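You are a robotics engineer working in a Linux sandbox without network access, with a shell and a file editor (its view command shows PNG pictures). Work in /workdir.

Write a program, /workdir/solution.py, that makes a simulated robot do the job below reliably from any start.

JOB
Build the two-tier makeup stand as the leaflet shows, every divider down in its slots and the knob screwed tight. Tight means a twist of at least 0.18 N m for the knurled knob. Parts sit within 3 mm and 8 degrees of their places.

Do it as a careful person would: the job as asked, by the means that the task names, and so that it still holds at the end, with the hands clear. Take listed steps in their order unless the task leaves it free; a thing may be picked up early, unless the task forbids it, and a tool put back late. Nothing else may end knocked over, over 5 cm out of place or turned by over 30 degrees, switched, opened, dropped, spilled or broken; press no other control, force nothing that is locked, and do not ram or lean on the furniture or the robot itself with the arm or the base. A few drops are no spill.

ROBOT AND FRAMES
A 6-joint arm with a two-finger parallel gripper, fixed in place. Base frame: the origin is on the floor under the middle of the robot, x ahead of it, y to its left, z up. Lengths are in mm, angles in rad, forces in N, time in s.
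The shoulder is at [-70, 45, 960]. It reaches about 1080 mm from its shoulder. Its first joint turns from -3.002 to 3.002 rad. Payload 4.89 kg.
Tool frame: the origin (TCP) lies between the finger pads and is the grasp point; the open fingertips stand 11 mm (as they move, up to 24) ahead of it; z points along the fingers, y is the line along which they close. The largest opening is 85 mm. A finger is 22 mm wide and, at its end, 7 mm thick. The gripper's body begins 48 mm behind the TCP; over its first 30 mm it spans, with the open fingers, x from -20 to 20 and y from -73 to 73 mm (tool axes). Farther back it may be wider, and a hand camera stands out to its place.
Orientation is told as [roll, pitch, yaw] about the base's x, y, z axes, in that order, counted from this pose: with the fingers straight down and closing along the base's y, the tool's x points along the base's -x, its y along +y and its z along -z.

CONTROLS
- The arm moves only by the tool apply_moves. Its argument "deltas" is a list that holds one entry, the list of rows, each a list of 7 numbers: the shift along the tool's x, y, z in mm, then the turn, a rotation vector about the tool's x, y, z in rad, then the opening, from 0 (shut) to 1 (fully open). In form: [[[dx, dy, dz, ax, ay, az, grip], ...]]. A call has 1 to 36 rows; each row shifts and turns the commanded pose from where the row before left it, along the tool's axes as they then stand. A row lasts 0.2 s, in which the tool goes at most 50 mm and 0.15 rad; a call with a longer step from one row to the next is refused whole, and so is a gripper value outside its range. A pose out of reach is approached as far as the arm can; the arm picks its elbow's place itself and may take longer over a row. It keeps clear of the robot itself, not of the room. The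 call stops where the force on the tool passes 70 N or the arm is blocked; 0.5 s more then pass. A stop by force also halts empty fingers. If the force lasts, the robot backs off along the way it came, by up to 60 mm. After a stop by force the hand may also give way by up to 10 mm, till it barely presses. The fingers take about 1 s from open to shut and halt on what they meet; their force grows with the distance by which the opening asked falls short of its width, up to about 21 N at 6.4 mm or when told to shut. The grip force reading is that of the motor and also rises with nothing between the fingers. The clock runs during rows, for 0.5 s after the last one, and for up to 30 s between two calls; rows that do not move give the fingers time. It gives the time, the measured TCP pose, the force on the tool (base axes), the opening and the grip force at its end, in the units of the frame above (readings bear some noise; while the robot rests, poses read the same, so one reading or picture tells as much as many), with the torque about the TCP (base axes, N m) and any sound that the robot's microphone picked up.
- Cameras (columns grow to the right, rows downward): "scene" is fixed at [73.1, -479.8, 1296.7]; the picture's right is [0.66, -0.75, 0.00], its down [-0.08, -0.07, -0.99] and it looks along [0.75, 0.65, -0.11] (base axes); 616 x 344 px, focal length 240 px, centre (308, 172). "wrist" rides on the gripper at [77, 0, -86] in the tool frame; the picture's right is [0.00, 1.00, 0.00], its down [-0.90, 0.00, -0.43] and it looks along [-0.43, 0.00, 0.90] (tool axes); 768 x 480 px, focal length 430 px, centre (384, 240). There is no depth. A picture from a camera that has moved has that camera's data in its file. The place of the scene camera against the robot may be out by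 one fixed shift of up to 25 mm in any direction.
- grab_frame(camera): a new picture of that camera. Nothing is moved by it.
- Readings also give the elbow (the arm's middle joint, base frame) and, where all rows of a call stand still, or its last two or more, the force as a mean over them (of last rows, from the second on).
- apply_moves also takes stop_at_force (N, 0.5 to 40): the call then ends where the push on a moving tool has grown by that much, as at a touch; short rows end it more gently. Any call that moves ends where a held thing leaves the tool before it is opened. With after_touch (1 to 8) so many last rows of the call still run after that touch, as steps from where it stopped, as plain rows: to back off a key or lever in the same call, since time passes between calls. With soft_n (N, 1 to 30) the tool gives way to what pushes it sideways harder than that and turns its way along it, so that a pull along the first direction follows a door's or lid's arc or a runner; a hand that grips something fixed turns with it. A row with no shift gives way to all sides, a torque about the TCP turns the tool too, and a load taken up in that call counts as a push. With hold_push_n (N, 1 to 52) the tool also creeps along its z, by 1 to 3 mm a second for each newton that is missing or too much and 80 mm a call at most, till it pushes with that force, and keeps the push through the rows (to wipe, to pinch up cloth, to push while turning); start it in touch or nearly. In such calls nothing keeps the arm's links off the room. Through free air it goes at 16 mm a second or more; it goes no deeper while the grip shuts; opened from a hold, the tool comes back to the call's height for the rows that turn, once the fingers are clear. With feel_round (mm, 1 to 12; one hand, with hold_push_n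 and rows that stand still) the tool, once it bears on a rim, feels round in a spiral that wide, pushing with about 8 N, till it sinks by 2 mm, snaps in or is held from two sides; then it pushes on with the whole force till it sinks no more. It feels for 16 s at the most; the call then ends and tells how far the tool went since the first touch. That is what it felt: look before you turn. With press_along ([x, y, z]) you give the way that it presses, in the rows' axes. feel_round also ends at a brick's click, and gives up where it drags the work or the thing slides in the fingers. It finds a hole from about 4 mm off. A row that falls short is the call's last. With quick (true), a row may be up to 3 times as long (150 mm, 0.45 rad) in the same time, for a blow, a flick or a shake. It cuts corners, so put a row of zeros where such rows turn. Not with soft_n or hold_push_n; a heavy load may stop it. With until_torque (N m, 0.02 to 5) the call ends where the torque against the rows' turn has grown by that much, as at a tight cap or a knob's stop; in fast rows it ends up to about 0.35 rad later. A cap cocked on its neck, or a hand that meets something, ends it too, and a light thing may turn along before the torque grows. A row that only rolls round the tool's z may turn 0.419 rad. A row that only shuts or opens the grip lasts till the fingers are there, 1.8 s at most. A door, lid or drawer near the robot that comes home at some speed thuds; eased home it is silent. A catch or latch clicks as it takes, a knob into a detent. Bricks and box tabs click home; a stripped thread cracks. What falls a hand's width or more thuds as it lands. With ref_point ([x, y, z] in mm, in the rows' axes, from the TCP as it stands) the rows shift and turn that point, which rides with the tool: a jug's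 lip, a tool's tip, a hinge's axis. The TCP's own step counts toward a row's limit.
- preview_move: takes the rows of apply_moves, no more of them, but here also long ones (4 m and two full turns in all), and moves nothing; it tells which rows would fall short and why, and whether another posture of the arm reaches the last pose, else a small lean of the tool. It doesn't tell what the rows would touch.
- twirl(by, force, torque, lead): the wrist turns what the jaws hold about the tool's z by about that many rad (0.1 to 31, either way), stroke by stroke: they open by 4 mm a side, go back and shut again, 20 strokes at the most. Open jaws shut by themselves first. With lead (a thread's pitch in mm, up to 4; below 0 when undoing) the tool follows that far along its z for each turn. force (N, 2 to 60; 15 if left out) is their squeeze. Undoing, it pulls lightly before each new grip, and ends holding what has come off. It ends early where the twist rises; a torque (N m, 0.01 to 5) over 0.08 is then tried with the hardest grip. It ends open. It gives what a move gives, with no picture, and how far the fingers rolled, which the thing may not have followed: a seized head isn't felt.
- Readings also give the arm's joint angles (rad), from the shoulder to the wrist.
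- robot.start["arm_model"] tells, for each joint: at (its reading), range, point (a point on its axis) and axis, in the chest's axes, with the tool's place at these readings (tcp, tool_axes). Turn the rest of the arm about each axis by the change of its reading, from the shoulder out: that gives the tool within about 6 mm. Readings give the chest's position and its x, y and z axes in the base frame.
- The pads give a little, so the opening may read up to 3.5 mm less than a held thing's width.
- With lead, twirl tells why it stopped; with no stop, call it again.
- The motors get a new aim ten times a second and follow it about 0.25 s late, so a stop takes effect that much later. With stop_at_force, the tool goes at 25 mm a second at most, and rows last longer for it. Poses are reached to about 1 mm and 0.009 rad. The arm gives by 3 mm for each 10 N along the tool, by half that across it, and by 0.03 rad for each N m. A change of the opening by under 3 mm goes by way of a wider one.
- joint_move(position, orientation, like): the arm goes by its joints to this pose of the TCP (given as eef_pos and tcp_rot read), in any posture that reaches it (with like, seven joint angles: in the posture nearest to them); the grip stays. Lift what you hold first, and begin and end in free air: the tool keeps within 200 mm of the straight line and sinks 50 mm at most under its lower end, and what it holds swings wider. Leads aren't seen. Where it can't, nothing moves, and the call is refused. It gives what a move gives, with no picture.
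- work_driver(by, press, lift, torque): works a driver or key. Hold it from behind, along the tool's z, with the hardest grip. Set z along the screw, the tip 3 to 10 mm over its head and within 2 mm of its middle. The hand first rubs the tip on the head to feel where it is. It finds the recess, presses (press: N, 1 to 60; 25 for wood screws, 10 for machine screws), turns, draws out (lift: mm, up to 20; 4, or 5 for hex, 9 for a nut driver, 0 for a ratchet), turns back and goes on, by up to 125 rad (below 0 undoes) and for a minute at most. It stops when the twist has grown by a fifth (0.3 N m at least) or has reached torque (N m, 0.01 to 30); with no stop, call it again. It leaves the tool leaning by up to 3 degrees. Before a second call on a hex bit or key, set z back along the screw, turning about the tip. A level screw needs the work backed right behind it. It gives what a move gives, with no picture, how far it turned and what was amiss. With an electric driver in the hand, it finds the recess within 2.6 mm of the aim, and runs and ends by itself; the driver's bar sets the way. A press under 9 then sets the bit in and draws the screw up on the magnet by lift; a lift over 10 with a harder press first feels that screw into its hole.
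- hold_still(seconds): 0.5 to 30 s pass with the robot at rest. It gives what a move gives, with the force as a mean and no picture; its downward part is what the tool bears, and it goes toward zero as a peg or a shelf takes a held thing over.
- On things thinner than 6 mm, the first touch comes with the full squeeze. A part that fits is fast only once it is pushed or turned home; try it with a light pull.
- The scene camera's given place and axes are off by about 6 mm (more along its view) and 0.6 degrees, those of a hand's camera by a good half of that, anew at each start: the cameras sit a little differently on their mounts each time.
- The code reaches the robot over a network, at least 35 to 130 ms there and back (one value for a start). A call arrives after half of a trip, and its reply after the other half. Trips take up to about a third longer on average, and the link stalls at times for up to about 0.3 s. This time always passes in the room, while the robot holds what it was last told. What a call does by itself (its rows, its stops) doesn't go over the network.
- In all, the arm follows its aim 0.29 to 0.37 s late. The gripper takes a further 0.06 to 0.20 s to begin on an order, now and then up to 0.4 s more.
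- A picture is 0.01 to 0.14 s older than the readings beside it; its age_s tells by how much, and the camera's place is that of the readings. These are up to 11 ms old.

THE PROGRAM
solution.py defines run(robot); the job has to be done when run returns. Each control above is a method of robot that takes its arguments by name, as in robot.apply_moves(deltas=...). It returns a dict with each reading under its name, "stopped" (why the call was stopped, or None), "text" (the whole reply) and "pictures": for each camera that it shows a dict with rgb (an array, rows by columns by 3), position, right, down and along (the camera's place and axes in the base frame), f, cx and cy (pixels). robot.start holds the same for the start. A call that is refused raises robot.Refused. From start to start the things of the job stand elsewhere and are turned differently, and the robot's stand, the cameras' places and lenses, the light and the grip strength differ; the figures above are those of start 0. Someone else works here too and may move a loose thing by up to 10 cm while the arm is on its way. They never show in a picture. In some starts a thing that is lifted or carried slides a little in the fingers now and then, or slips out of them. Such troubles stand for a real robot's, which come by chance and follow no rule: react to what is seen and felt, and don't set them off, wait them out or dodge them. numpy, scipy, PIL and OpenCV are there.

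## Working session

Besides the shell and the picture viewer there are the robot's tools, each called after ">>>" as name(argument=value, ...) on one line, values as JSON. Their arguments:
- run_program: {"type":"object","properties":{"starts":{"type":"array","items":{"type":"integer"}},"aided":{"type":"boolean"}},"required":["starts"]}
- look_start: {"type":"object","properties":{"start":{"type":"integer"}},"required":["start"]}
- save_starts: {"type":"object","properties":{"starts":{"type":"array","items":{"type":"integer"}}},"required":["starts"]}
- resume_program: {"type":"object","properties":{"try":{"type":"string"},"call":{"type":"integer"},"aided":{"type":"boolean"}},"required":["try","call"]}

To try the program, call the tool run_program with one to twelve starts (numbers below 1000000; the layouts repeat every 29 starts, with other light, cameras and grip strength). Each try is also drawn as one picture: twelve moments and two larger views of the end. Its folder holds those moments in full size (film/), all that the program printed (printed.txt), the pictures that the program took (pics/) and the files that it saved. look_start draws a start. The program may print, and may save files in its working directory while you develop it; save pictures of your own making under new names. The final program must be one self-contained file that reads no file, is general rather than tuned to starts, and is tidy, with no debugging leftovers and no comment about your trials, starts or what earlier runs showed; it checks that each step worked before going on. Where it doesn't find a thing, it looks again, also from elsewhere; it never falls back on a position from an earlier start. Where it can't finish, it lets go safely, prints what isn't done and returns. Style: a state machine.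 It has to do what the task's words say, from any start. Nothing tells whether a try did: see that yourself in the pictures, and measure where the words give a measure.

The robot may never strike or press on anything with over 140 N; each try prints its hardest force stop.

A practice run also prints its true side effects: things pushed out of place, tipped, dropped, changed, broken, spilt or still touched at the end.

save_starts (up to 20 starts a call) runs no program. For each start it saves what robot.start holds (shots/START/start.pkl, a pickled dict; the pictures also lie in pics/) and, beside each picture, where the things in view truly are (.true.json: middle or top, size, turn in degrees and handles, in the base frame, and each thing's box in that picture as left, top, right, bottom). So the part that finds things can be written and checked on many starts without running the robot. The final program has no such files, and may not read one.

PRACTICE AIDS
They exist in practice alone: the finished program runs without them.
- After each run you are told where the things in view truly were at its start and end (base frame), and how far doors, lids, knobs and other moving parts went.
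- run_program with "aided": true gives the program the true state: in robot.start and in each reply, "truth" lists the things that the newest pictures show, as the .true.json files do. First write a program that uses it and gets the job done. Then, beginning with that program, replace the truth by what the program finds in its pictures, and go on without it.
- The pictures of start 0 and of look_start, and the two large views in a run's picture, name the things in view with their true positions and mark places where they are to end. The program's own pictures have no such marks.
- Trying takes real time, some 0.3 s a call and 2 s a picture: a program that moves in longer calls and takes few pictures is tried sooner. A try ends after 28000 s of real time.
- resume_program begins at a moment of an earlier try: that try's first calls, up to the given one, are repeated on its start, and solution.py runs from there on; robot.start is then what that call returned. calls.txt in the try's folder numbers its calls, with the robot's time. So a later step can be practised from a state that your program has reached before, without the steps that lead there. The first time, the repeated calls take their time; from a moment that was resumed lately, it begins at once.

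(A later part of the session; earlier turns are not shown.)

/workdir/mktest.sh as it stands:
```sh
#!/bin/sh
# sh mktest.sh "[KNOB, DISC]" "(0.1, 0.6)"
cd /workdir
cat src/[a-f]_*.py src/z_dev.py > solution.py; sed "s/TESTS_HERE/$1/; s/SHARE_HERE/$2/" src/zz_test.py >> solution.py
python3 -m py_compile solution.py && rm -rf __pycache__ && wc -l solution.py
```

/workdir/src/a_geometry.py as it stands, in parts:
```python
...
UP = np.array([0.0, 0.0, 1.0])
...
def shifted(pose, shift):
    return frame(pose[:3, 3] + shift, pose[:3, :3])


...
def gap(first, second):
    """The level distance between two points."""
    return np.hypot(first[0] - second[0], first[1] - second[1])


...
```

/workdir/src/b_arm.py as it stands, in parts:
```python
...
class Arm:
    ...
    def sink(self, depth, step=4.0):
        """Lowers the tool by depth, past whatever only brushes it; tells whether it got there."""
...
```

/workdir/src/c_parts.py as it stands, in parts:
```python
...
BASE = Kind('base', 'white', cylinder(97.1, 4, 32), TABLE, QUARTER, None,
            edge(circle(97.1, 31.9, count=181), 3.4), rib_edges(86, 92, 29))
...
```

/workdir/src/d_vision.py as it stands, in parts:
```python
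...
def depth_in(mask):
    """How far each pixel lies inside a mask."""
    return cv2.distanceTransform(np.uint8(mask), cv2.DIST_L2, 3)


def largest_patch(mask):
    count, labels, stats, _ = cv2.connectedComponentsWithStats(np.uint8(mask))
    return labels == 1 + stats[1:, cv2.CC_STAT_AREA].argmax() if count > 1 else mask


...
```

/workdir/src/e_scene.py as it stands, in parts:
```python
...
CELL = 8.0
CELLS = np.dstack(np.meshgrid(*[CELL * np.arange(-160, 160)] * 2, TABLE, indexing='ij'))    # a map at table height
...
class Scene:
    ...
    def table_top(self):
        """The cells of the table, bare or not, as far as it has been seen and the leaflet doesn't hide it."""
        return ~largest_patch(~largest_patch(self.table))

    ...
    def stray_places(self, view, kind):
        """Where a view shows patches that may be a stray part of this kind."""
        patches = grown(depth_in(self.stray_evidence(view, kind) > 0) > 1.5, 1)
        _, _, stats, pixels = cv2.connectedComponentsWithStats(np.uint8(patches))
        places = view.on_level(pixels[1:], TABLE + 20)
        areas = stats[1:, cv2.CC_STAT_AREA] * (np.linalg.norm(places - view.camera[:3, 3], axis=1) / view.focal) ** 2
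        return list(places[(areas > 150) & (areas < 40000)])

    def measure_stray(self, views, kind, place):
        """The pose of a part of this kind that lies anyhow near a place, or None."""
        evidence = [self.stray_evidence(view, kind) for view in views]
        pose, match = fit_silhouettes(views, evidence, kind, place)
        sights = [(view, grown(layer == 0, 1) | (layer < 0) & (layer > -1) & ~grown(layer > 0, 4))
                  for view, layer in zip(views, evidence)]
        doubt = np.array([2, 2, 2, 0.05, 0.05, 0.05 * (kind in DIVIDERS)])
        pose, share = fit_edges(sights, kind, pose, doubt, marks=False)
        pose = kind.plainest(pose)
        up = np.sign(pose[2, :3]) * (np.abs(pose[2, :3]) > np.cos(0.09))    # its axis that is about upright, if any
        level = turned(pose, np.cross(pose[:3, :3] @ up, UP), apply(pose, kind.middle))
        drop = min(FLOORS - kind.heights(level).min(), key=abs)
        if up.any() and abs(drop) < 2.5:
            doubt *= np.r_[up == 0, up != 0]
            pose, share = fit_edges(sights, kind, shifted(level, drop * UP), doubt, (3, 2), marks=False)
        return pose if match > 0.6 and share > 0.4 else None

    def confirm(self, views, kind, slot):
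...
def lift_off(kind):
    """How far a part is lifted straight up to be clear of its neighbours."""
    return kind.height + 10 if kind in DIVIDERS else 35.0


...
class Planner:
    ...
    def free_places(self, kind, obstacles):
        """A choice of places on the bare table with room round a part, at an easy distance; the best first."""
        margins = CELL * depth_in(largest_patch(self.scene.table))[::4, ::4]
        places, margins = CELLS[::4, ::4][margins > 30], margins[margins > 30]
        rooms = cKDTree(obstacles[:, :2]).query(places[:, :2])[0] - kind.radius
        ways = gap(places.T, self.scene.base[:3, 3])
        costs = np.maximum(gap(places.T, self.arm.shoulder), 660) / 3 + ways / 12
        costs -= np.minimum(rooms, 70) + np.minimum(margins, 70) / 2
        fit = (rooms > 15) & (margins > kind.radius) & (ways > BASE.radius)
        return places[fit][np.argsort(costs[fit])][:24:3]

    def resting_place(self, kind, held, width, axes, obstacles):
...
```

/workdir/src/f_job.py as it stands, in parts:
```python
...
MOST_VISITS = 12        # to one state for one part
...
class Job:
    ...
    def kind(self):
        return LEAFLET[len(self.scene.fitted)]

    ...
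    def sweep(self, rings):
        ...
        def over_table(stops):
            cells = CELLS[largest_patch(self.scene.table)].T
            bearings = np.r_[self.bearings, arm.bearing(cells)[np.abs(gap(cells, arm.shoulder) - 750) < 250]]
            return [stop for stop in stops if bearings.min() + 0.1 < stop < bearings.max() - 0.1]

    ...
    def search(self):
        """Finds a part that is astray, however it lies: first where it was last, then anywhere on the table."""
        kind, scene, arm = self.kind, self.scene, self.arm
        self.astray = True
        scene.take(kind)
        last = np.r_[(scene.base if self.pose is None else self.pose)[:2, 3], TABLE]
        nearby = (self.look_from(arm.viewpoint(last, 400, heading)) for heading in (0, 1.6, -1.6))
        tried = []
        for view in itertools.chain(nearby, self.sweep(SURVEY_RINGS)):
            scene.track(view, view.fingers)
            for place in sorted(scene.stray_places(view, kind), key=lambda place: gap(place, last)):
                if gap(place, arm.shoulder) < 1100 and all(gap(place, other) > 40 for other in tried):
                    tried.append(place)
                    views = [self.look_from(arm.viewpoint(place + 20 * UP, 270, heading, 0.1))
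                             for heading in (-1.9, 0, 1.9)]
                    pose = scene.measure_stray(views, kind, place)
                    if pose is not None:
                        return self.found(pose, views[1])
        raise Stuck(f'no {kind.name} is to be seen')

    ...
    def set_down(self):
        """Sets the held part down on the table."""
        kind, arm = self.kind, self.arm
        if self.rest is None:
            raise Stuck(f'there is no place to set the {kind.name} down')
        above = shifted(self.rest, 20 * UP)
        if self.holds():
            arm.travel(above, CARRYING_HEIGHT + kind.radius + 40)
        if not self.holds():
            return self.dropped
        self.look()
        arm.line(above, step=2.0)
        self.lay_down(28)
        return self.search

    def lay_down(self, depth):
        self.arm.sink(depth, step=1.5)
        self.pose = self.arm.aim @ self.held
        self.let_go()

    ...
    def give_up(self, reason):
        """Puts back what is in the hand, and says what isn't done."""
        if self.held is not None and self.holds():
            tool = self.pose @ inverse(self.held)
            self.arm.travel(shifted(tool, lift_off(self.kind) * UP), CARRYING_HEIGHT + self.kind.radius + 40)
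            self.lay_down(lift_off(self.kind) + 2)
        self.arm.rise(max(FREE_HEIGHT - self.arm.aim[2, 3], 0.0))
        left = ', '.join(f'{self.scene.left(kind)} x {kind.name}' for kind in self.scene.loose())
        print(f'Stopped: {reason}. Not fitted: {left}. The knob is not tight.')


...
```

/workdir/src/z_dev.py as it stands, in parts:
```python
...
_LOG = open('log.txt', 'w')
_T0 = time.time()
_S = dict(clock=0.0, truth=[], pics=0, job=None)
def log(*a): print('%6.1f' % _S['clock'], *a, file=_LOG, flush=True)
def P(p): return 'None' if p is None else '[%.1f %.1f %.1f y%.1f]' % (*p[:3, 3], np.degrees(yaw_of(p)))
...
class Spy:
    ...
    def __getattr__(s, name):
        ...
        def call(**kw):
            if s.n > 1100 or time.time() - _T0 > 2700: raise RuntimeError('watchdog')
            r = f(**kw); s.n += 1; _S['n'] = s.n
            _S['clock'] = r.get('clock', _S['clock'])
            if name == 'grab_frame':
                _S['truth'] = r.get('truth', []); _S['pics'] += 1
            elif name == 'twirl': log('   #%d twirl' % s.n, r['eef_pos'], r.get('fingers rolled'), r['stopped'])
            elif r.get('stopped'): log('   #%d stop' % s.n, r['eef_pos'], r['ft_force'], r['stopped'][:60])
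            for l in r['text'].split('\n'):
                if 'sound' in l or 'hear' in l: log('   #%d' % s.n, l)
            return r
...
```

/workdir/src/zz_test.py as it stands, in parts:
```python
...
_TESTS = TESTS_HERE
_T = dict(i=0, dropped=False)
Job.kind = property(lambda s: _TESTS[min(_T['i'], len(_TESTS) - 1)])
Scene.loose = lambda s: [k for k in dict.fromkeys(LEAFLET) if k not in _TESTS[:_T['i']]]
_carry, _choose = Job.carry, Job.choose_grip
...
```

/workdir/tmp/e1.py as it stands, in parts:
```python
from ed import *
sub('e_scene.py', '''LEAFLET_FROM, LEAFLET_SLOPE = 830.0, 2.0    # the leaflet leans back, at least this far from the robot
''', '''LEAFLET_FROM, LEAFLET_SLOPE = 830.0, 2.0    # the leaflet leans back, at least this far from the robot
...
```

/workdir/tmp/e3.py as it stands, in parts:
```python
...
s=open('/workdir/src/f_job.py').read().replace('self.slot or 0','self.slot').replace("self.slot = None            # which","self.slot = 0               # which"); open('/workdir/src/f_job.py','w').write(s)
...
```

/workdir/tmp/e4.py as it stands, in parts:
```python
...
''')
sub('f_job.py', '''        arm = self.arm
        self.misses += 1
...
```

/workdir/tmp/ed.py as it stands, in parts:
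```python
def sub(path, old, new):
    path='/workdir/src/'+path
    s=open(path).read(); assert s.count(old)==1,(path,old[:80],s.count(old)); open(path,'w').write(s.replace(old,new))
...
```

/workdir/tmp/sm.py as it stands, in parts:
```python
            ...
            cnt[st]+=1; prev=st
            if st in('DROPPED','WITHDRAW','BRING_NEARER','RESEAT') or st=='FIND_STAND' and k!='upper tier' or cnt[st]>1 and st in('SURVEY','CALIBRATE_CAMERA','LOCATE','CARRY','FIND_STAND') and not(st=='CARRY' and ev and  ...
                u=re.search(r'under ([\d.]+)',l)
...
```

View /workdir/tmp/m.png

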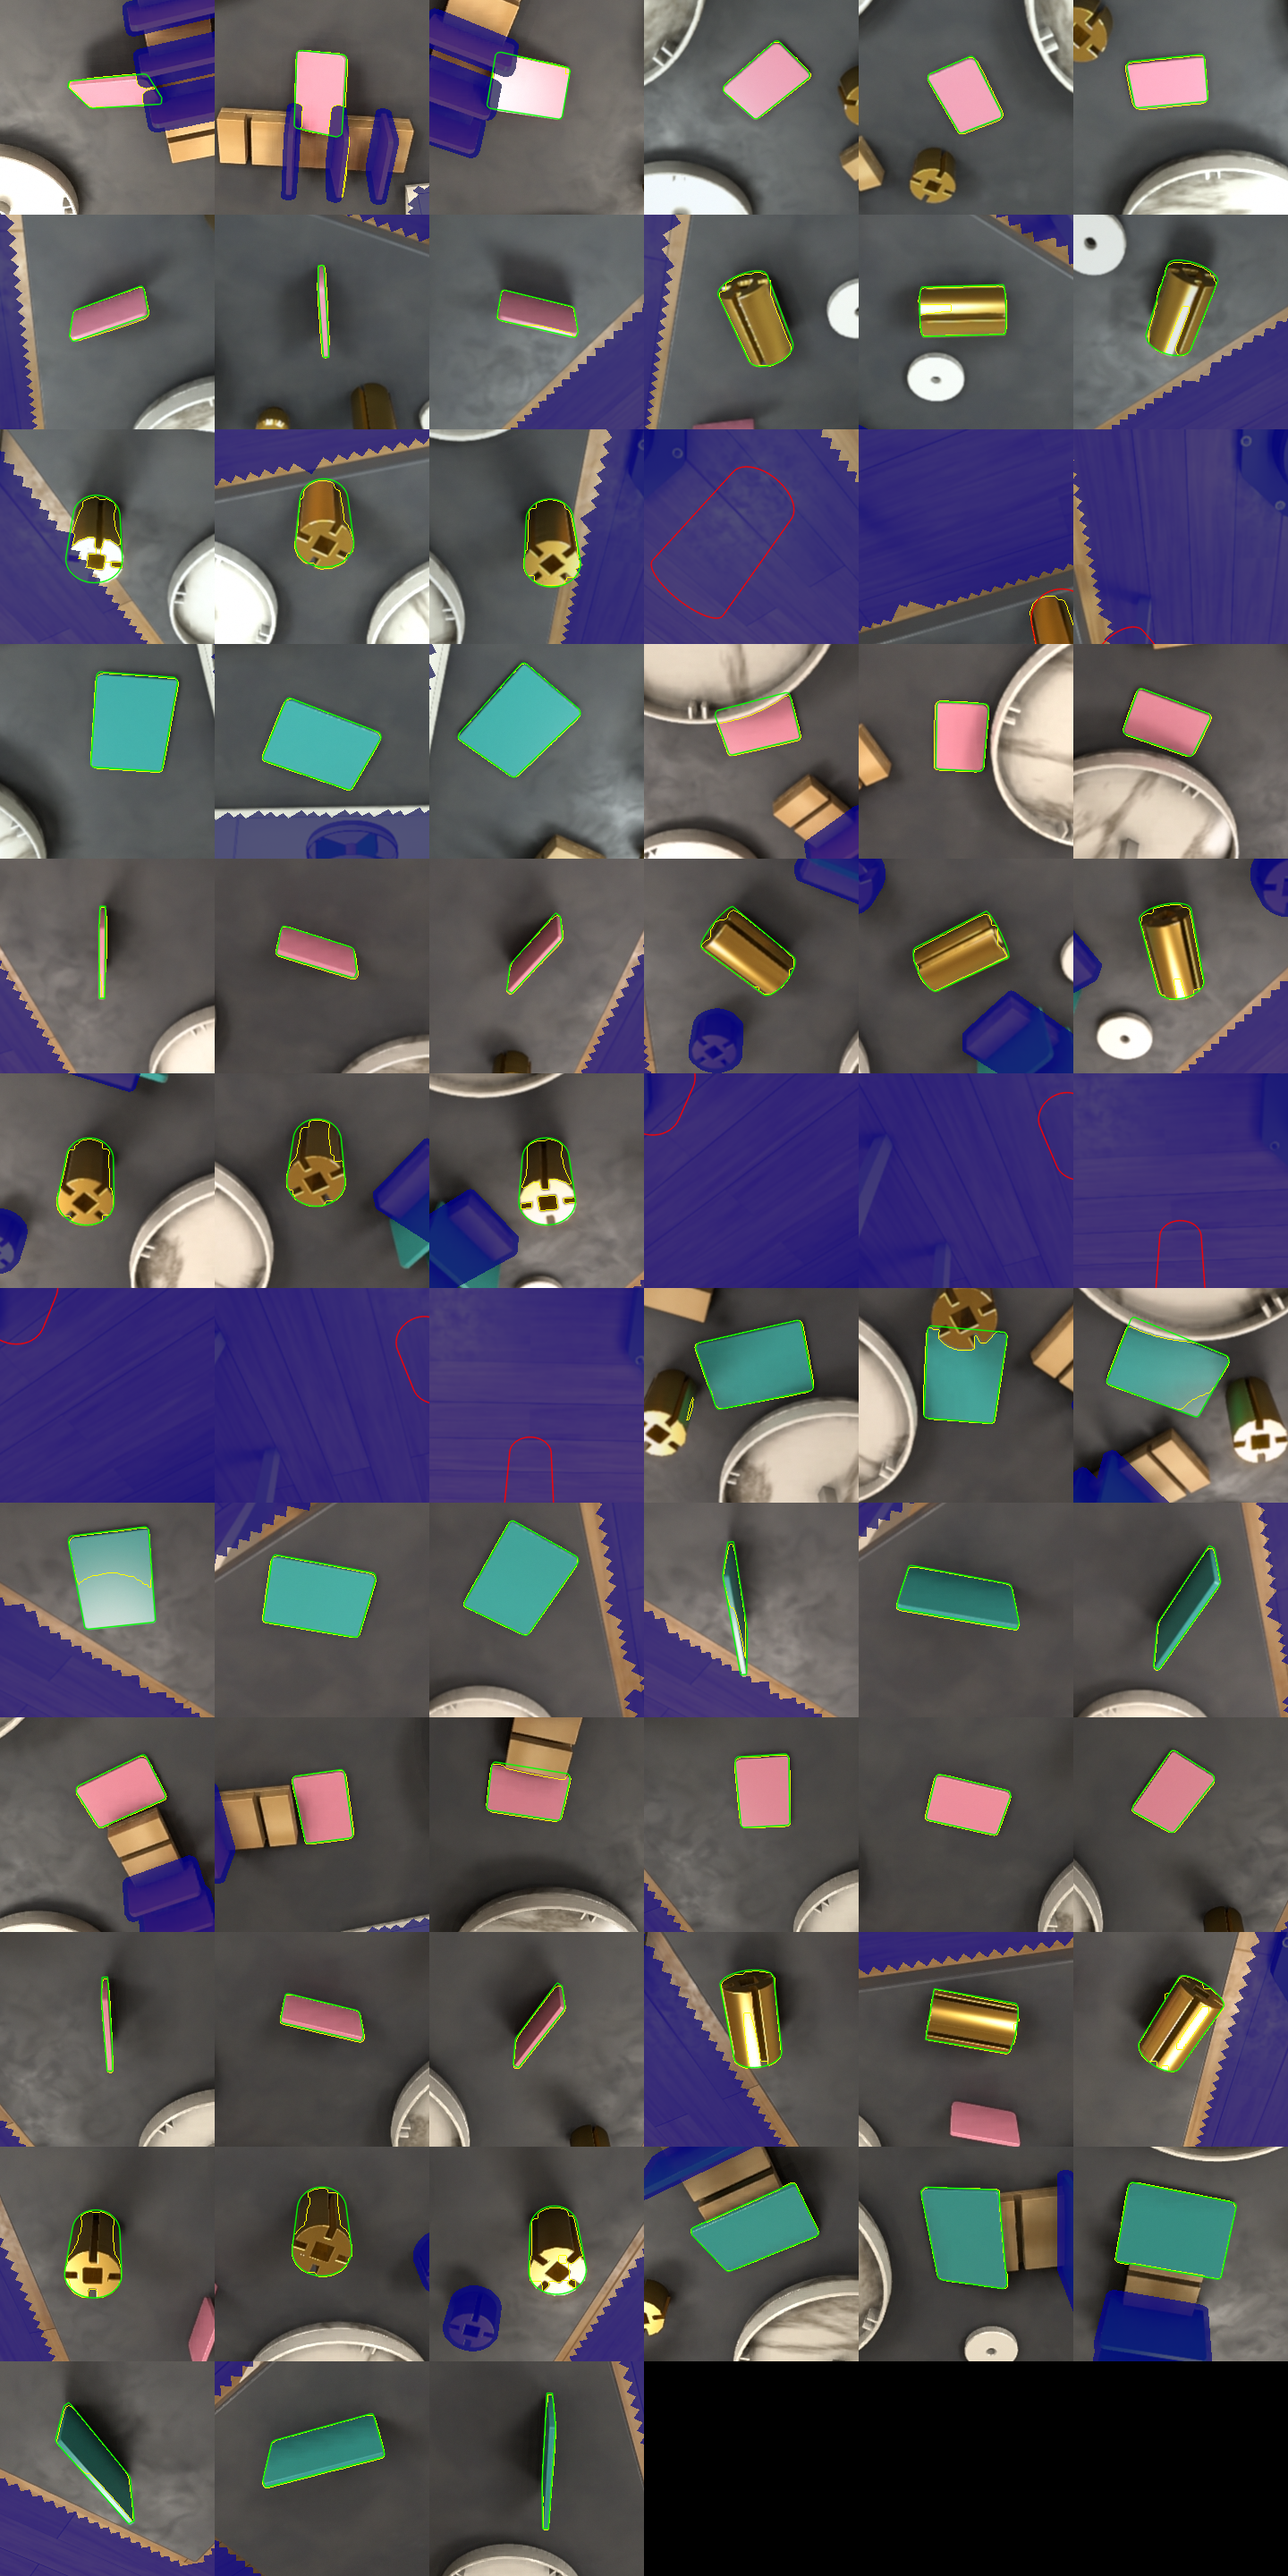

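```bash
cd /workdir/tmp; cat > e2.py <<'EOF'
from ed import *
sub('e_scene.py', '''        margins = CELL * depth_in(largest_patch(self.scene.table))[::4, ::4]
        places, margins = CELLS[::4, ::4][margins > 30], margins[margins > 30]
''', '''        margins = CELL * depth_in(self.scene.table_top())[::3, ::3] - kind.radius
        places, margins = CELLS[::3, ::3][margins > 60], margins[margins > 60]
''')
sub('e_scene.py', '''        costs -= np.minimum(rooms, 70) + np.minimum(margins, 70) / 2
        fit = (rooms > 15) & (margins > kind.radius) & (ways > BASE.radius)
        return places[fit][np.argsort(costs[fit])][:24:3]
''', '''        costs -= np.minimum(rooms, 70) + np.minimum(margins, 110) / 2
        fit = (rooms > 15) & (ways > BASE.radius)
        return places[fit][np.argsort(costs[fit])][:40:4]
''')
sub('e_scene.py', '''            cells = CELLS[largest_patch(self.scene.table)].T
''' if False else '''        return pose if match > 0.6 and share > 0.4 else None
''', '''        return pose if match > 0.5 and share > 0.35 else None
''')
sub('f_job.py', '''CELLS[largest_patch(self.scene.table)].T''', '''CELLS[largest_patch(self.scene.table)].T''')
sub('f_job.py', '''                if gap(place, arm.shoulder) < 1100 and all(gap(place, other) > 40 for other in tried):
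''', '''                if len(tried) < MOST_VISITS and all(gap(place, other) > 40 for other in tried):
''')
sub('e_scene.py', '''        return list(places[(areas > 150) & (areas < 40000)])
''', '''        return list(places[(areas > 150) & (areas < 40000) & (np.hypot(*places.T[:2]) < 1150)])
''')
sub('f_job.py', '''        above = shifted(self.rest, 20 * UP)
''', '''        above = shifted(self.rest, 60 * UP)
''')
sub('f_job.py', '''        self.lay_down(28)
        return self.search

    def lay_down(self, depth):
        self.arm.sink(depth, step=1.5)
        self.pose = self.arm.aim @ self.held
''', '''        self.lay_down(60)
        return self.search

    def lay_down(self, depth):
        """Lowers the held part onto what is about this far under it, and lets go."""
        if self.arm.sink(depth - 12):
            self.arm.sink(20, step=1.5)
        self.pose = self.arm.aim @ self.held
''')
sub('f_job.py', '''            self.lay_down(lift_off(self.kind) + 2)
''', '''            self.lay_down(lift_off(self.kind))
''')
sub('z_dev.py', "if s.n > 1100 or time.time() - _T0 > 2700", "if s.n > _LIMITS[0] or time.time() - _T0 > _LIMITS[1]")
sub('z_dev.py', "_T0 = time.time()\n", "_T0 = time.time()\n_LIMITS = [1100, 2700]\n")
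sub('zz_test.py', "_T = dict(i=0, dropped=False)\n", "_T = dict(i=0, dropped=False)\n_LIMITS[:] = 600, 1300\n")
EOF
python3 e2.py; sed -i "s/'BRING_NEARER','RESEAT'/'SEARCH','RETRIEVE','SET_DOWN'/" sm.py; python3 t22.py; cd ..; sh mktest.sh "[KNOB, SHORT_HUB, DISC, TIER]" "(0.15, 0.6)"
```

```text
tall hub [0. 1. 0.] 0.1s (38, array([-0.71, -0.75,  0.  ]), array([2.36, 0.82, 0.  ]), array([ 0.,  0., -1.]), array([383.2 , 560.8 , 780.49]))
tall hub [0. 1. 0.] 0.5s (38, array([-3.02, -0.75,  0.  ]), array([2.36, 0.82, 0.  ]), array([ 0.,  0., -1.]), array([383.2 , 560.8 , 780.49]))
short hub [0. 1. 0.] 0.2s (30, array([ 0.26, -0.  , -0.  ]), array([ 0.79, -0.  ,  0.  ]), array([ 0.,  1., -0.]), array([376.  , 568.  , 773.73]))
short hub [0. 1. 0.] 0.9s (38, array([-1.47, -0.88,  0.  ]), array([ 2.36,  0.7 , -0.  ]), array([ 0., -0.,  1.]), array([382.31, 561.69, 765.68]))
knob [0. 1. 0.] 0.1s (30, array([ 0.39, -0.  ,  0.  ]), array([0.39, 0.  , 0.  ]), array([ 0.,  1., -0.]), array([493.69, 423.04, 769.73]))
knob [0. 1. 0.] 0.1s (30, array([1.02, 0.62, 0.  ]), array([-0.39, -0.95, -0.  ]), array([-0., -0.,  1.]), array([507.03, 419.43, 763.62]))
knob [ 0.  0. -1.] 2.7s (30, array([2.63, 0.62, 0.  ]), array([-0.39, -0.95, -0.  ]), array([-0.38, -0.92,  0.  ]), array([508.45, 418.84, 763.62]))
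knob [ 0.  0. -1.] 3.2s (30, array([1.83, 0.62, 0.  ]), array([-0.39, -0.95, -0.  ]), array([ 0.92, -0.38,  0.  ]), array([508.45, 418.84, 763.62]))
tall divider [0. 1. 0.] 0.6s (60, array([ 0.27, -0.75,  0.  ]), array([0.39, 0.82, 0.  ]), array([-1., -0.,  0.]), array([525.75, 416.44, 787.86]))
tall divider [0. 1. 0.] 0.6s (60, array([-0.41, -0.  , -0.  ]), array([ 0.79, -0.  ,  0.  ]), array([-0.,  1., -0.]), array([544.  , 424.  , 759.37]))
tall divider [-1.  0.  0.] 0.2s (4, array([-1.16, -0.75, -0.  ]), array([0.39, 0.82, 0.  ]), array([-0., -0.,  1.]), array([533.6 , 419.69, 780.48]))
tall divider [-1.  0.  0.] 0.2s (4, array([-3.12, -0.75,  0.  ]), array([ 0.39,  0.82, -0.  ]), array([ 0.,  0., -1.]), array([533.6 , 419.69, 780.48]))
short divider [0. 1. 0.] 0.6s (40, array([-0.9 , -0.75, -0.  ]), array([ 0.39,  0.82, -0.  ]), array([ 1., -0., -0.]), array([475.32, 391.43, 779.29]))
short divider [0. 1. 0.] 0.6s (60, array([1.78, 0.63, 0.  ]), array([-0.  , -0.95, -0.  ]), array([0., 0., 1.]), array([516.2 , 400.  , 765.88]))
upper tier [0.   0.2  0.98] 0.5s (21, array([-0.13,  0.12,  0.  ]), array([-0.  , -0.07,  0.  ]), array([-0., -0.,  1.]), array([809.15, 160.  , 770.25]))
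upper tier [0.   0.2  0.98] 0.4s (21, array([-0.47, -0.12,  0.  ]), array([-0.  ,  0.07,  0.  ]), array([ 0., -0.,  1.]), array([806.85, 160.  , 770.25]))
top disc [0.   0.3  0.96] 0.5s (50, array([-0.08,  0.12,  0.21]), array([ 0.39, -0.09, -0.  ]), array([-0., -0.,  1.]), array([497.65, 401.97, 761.99]))
top disc [0.   0.3  0.96] 0.5s (50, array([ 1.04, -0.12, -0.21]), array([0.39, 0.09, 0.  ]), array([-0.,  0.,  1.]), array([494.35, 398.03, 761.99]))
1785 solution.py
```

View /workdir/tmp/m.png

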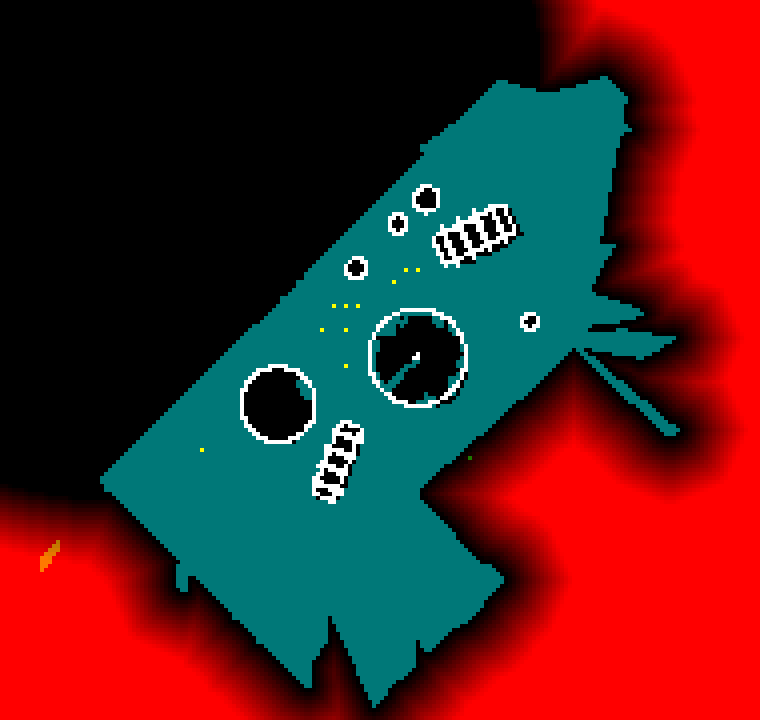

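>>> run_program(starts=[2,7,16,22], aided=true)

```text
start 2: the program ran to its end; ended at 526 s after 261 calls; force stops 0; side effects: none; picture: runs/021_start2/film.png
truly, at the start (base frame, mm): stand base middle [309.0, 590.0, 811.0], turned -64.0 degrees; tall hub middle [435.0, 706.0, 771.0], turned 80.0 degrees; short hub middle [427.0, 413.0, 755.0], turned -140.0 degrees; upper tier middle [570.0, 337.0, 749.0], turned 89.0 degrees; tall divider middle [193.0, 918.0, 776.0], turned 53.0 degrees; tall divider middle [221.0, 896.0, 776.0], turned 53.0 degrees; tall divider middle [250.0, 874.0, 776.0], turned 53.0 degrees; tall divider middle [279.0, 853.0, 776.0], turned 53.0 degrees; short divider middle [632.0, 578.0, 766.0], turned 39.0 degrees; short divider middle [655.0, 550.0, 766.0], turned 39.0 degrees; short divider middle [678.0, 522.0, 766.0], turned 39.0 degrees; short divider middle [701.0, 494.0, 766.0], turned 39.0 degrees; top disc middle [78.0, 852.0, 744.0], turned 143.0 degrees; knurled knob middle [58.0, 639.0, 752.0], turned 119.0 degrees; divider holder middle [236.0, 885.0, 749.0], turned -37.0 degrees
truly, at the end (base frame, mm): stand base middle [309.0, 590.0, 811.0], turned -64.0 degrees; tall hub middle [435.0, 706.0, 771.0], turned 80.0 degrees; short hub middle [386.0, 479.0, 755.0], turned -141.0 degrees; upper tier middle [496.0, 404.0, 749.0], turned 91.0 degrees; tall divider middle [193.0, 918.0, 776.0], turned 53.0 degrees; tall divider middle [221.0, 896.0, 776.0], turned 53.0 degrees; tall divider middle [250.0, 874.0, 776.0], turned 53.0 degrees; tall divider middle [279.0, 853.0, 776.0], turned 53.0 degrees; short divider middle [632.0, 578.0, 766.0], turned 39.0 degrees; short divider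 middle [655.0, 550.0, 766.0], turned 39.0 degrees; short divider middle [678.0, 522.0, 766.0], turned 39.0 degrees; short divider middle [701.0, 494.0, 766.0], turned 39.0 degrees; top disc middle [117.0, 808.0, 744.0], turned 134.0 degrees; knurled knob middle [495.0, 500.0, 752.0], turned 54.0 degrees; divider holder middle [666.0, 536.0, 749.0], turned -51.0 degrees

start 7: the program ran to its end; ended at 527 s after 273 calls; force stops 0; side effects: none; picture: runs/021_start7/film.png
truly, at the start (base frame, mm): stand base middle [446.0, 584.0, 811.0], turned -43.0 degrees; tall hub middle [252.0, 717.0, 771.0], turned -85.0 degrees; short hub middle [537.0, 434.0, 755.0], turned 140.0 degrees; upper tier middle [636.0, 309.0, 749.0], turned 26.0 degrees; tall divider middle [254.0, 866.0, 776.0], turned 38.0 degrees; tall divider middle [276.0, 838.0, 776.0], turned 38.0 degrees; tall divider middle [298.0, 809.0, 776.0], turned 38.0 degrees; tall divider middle [321.0, 781.0, 776.0], turned 38.0 degrees; short divider middle [713.0, 544.0, 766.0], turned 32.0 degrees; short divider middle [732.0, 513.0, 766.0], turned 32.0 degrees; short divider middle [752.0, 483.0, 766.0], turned 32.0 degrees; short divider middle [771.0, 452.0, 766.0], turned 32.0 degrees; top disc middle [372.0, 906.0, 744.0], turned -150.0 degrees; knurled knob middle [282.0, 556.0, 752.0], turned 145.0 degrees
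truly, at the end (base frame, mm): stand base middle [446.0, 584.0, 811.0], turned -43.0 degrees; tall hub middle [252.0, 717.0, 771.0], turned -85.0 degrees; short hub middle [527.0, 325.0, 755.0], turned -73.0 degrees; upper tier middle [554.0, 425.0, 749.0], turned 28.0 degrees; tall divider middle [254.0, 866.0, 776.0], turned 38.0 degrees; tall divider middle [276.0, 838.0, 776.0], turned 38.0 degrees; tall divider middle [298.0, 809.0, 776.0], turned 38.0 degrees; tall divider middle [321.0, 781.0, 776.0], turned 38.0 degrees; short divider middle [713.0, 544.0, 766.0], turned 32.0 degrees; short divider middle [732.0, 513.0, 766.0], turned 32.0 degrees; short divider middle [752.0, 483.0, 766.0], turned 32.0 degrees; short divider middle [771.0, 452.0, 766.0], turned 32.0 degrees; top disc middle [398.0, 797.0, 744.0], turned -147.0 degrees; knurled knob middle [255.0, 613.0, 755.0], turned 81.0 degrees; divider holder middle [742.0, 498.0, 749.0], turned -58.0 degrees; leaflet middle [661.0, 817.0, 873.0], turned -46.0 degrees

start 16: the program ran to its end; ended at 825 s after 397 calls; force stops 0; side effects: none; picture: runs/021_start16/film.png
truly, at the start (base frame, mm): stand base middle [571.0, 528.0, 811.0], turned 18.0 degrees; tall hub middle [341.0, 577.0, 771.0], turned 7.0 degrees; short hub middle [428.0, 420.0, 755.0], turned -99.0 degrees; upper tier middle [721.0, 222.0, 749.0], turned -136.0 degrees; tall divider middle [315.0, 751.0, 776.0], turned 52.0 degrees; tall divider middle [343.0, 729.0, 776.0], turned 52.0 degrees; tall divider middle [372.0, 707.0, 776.0], turned 52.0 degrees; tall divider middle [400.0, 685.0, 776.0], turned 52.0 degrees; short divider middle [750.0, 422.0, 766.0], turned 59.0 degrees; short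 divider middle [781.0, 403.0, 766.0], turned 59.0 degrees; short divider middle [812.0, 385.0, 766.0], turned 59.0 degrees; short divider middle [843.0, 366.0, 766.0], turned 59.0 degrees; top disc middle [275.0, 653.0, 744.0], turned 65.0 degrees; knurled knob middle [415.0, 812.0, 752.0], turned 40.0 degrees; divider holder middle [358.0, 718.0, 749.0], turned -38.0 degrees
truly, at the end (base frame, mm): stand base middle [571.0, 528.0, 811.0], turned 18.0 degrees; tall hub middle [341.0, 577.0, 771.0], turned 7.0 degrees; short hub middle [590.0, 328.0, 755.0], turned 39.0 degrees; upper tier middle [658.0, 373.0, 769.0], turned -131.0 degrees; tall divider middle [314.0, 751.0, 776.0], turned 52.0 degrees; tall divider middle [340.0, 731.0, 776.0], turned 53.0 degrees; tall divider middle [295.0, 646.0, 751.0], turned 48.0 degrees; tall divider middle [400.0, 686.0, 776.0], turned 52.0 degrees; short divider middle [750.0, 422.0, 766.0], turned 59.0 degrees; short divider middle [781.0, 404.0, 766.0], turned 59.0 degrees; short divider middle [812.0, 385.0, 766.0], turned 59.0 degrees; short divider middle [843.0, 366.0, 766.0], turned 59.0 degrees; top disc middle [275.0, 654.0, 744.0], turned 65.0 degrees; divider holder middle [797.0, 394.0, 749.0], turned -31.0 degrees; leaflet middle [855.0, 639.0, 873.0], turned -54.0 degrees

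start 22: the program ran to its end; ended at 53 s after 24 calls; force stops 0; side effects: none; picture: runs/021_start22/film.png
truly, at the start (base frame, mm): stand base middle [427.0, 673.0, 811.0], turned 68.0 degrees; tall hub middle [123.0, 657.0, 771.0], turned 50.0 degrees; short hub middle [304.0, 449.0, 755.0], turned -142.0 degrees; upper tier middle [696.0, 329.0, 749.0], turned 135.0 degrees; tall divider middle [129.0, 804.0, 776.0], turned 37.0 degrees; tall divider middle [151.0, 776.0, 776.0], turned 37.0 degrees; tall divider middle [172.0, 747.0, 776.0], turned 37.0 degrees; tall divider middle [194.0, 718.0, 776.0], turned 37.0 degrees; short divider middle [578.0, 565.0, 766.0], turned 72.0 degrees; short divider middle [612.0, 554.0, 766.0], turned 72.0 degrees; short divider middle [646.0, 543.0, 766.0], turned 72.0 degrees; short divider middle [680.0, 532.0, 766.0], turned 72.0 degrees; top disc middle [51.0, 856.0, 744.0], turned 158.0 degrees; knurled knob middle [123.0, 930.0, 752.0], turned -96.0 degrees
truly, at the end (base frame, mm): stand base middle [427.0, 673.0, 811.0], turned 68.0 degrees; short hub middle [304.0, 449.0, 755.0], turned -142.0 degrees; upper tier middle [696.0, 329.0, 749.0], turned 135.0 degrees; tall divider middle [129.0, 804.0, 776.0], turned 37.0 degrees; tall divider middle [151.0, 776.0, 776.0], turned 37.0 degrees; tall divider middle [172.0, 747.0, 776.0], turned 37.0 degrees; tall divider middle [194.0, 718.0, 776.0], turned 37.0 degrees; short divider middle [578.0, 565.0, 766.0], turned 72.0 degrees; short divider middle [612.0, 554.0, 766.0], turned 72.0 degrees; short divider middle [646.0, 543.0, 766.0], turned 72.0 degrees; short divider middle [680.0, 532.0, 766.0], turned 72.0 degrees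; top disc middle [51.0, 856.0, 744.0], turned 158.0 degrees; knurled knob middle [123.0, 930.0, 752.0], turned -96.0 degrees; divider holder middle [161.0, 761.0, 749.0], turned -53.0 degrees
```

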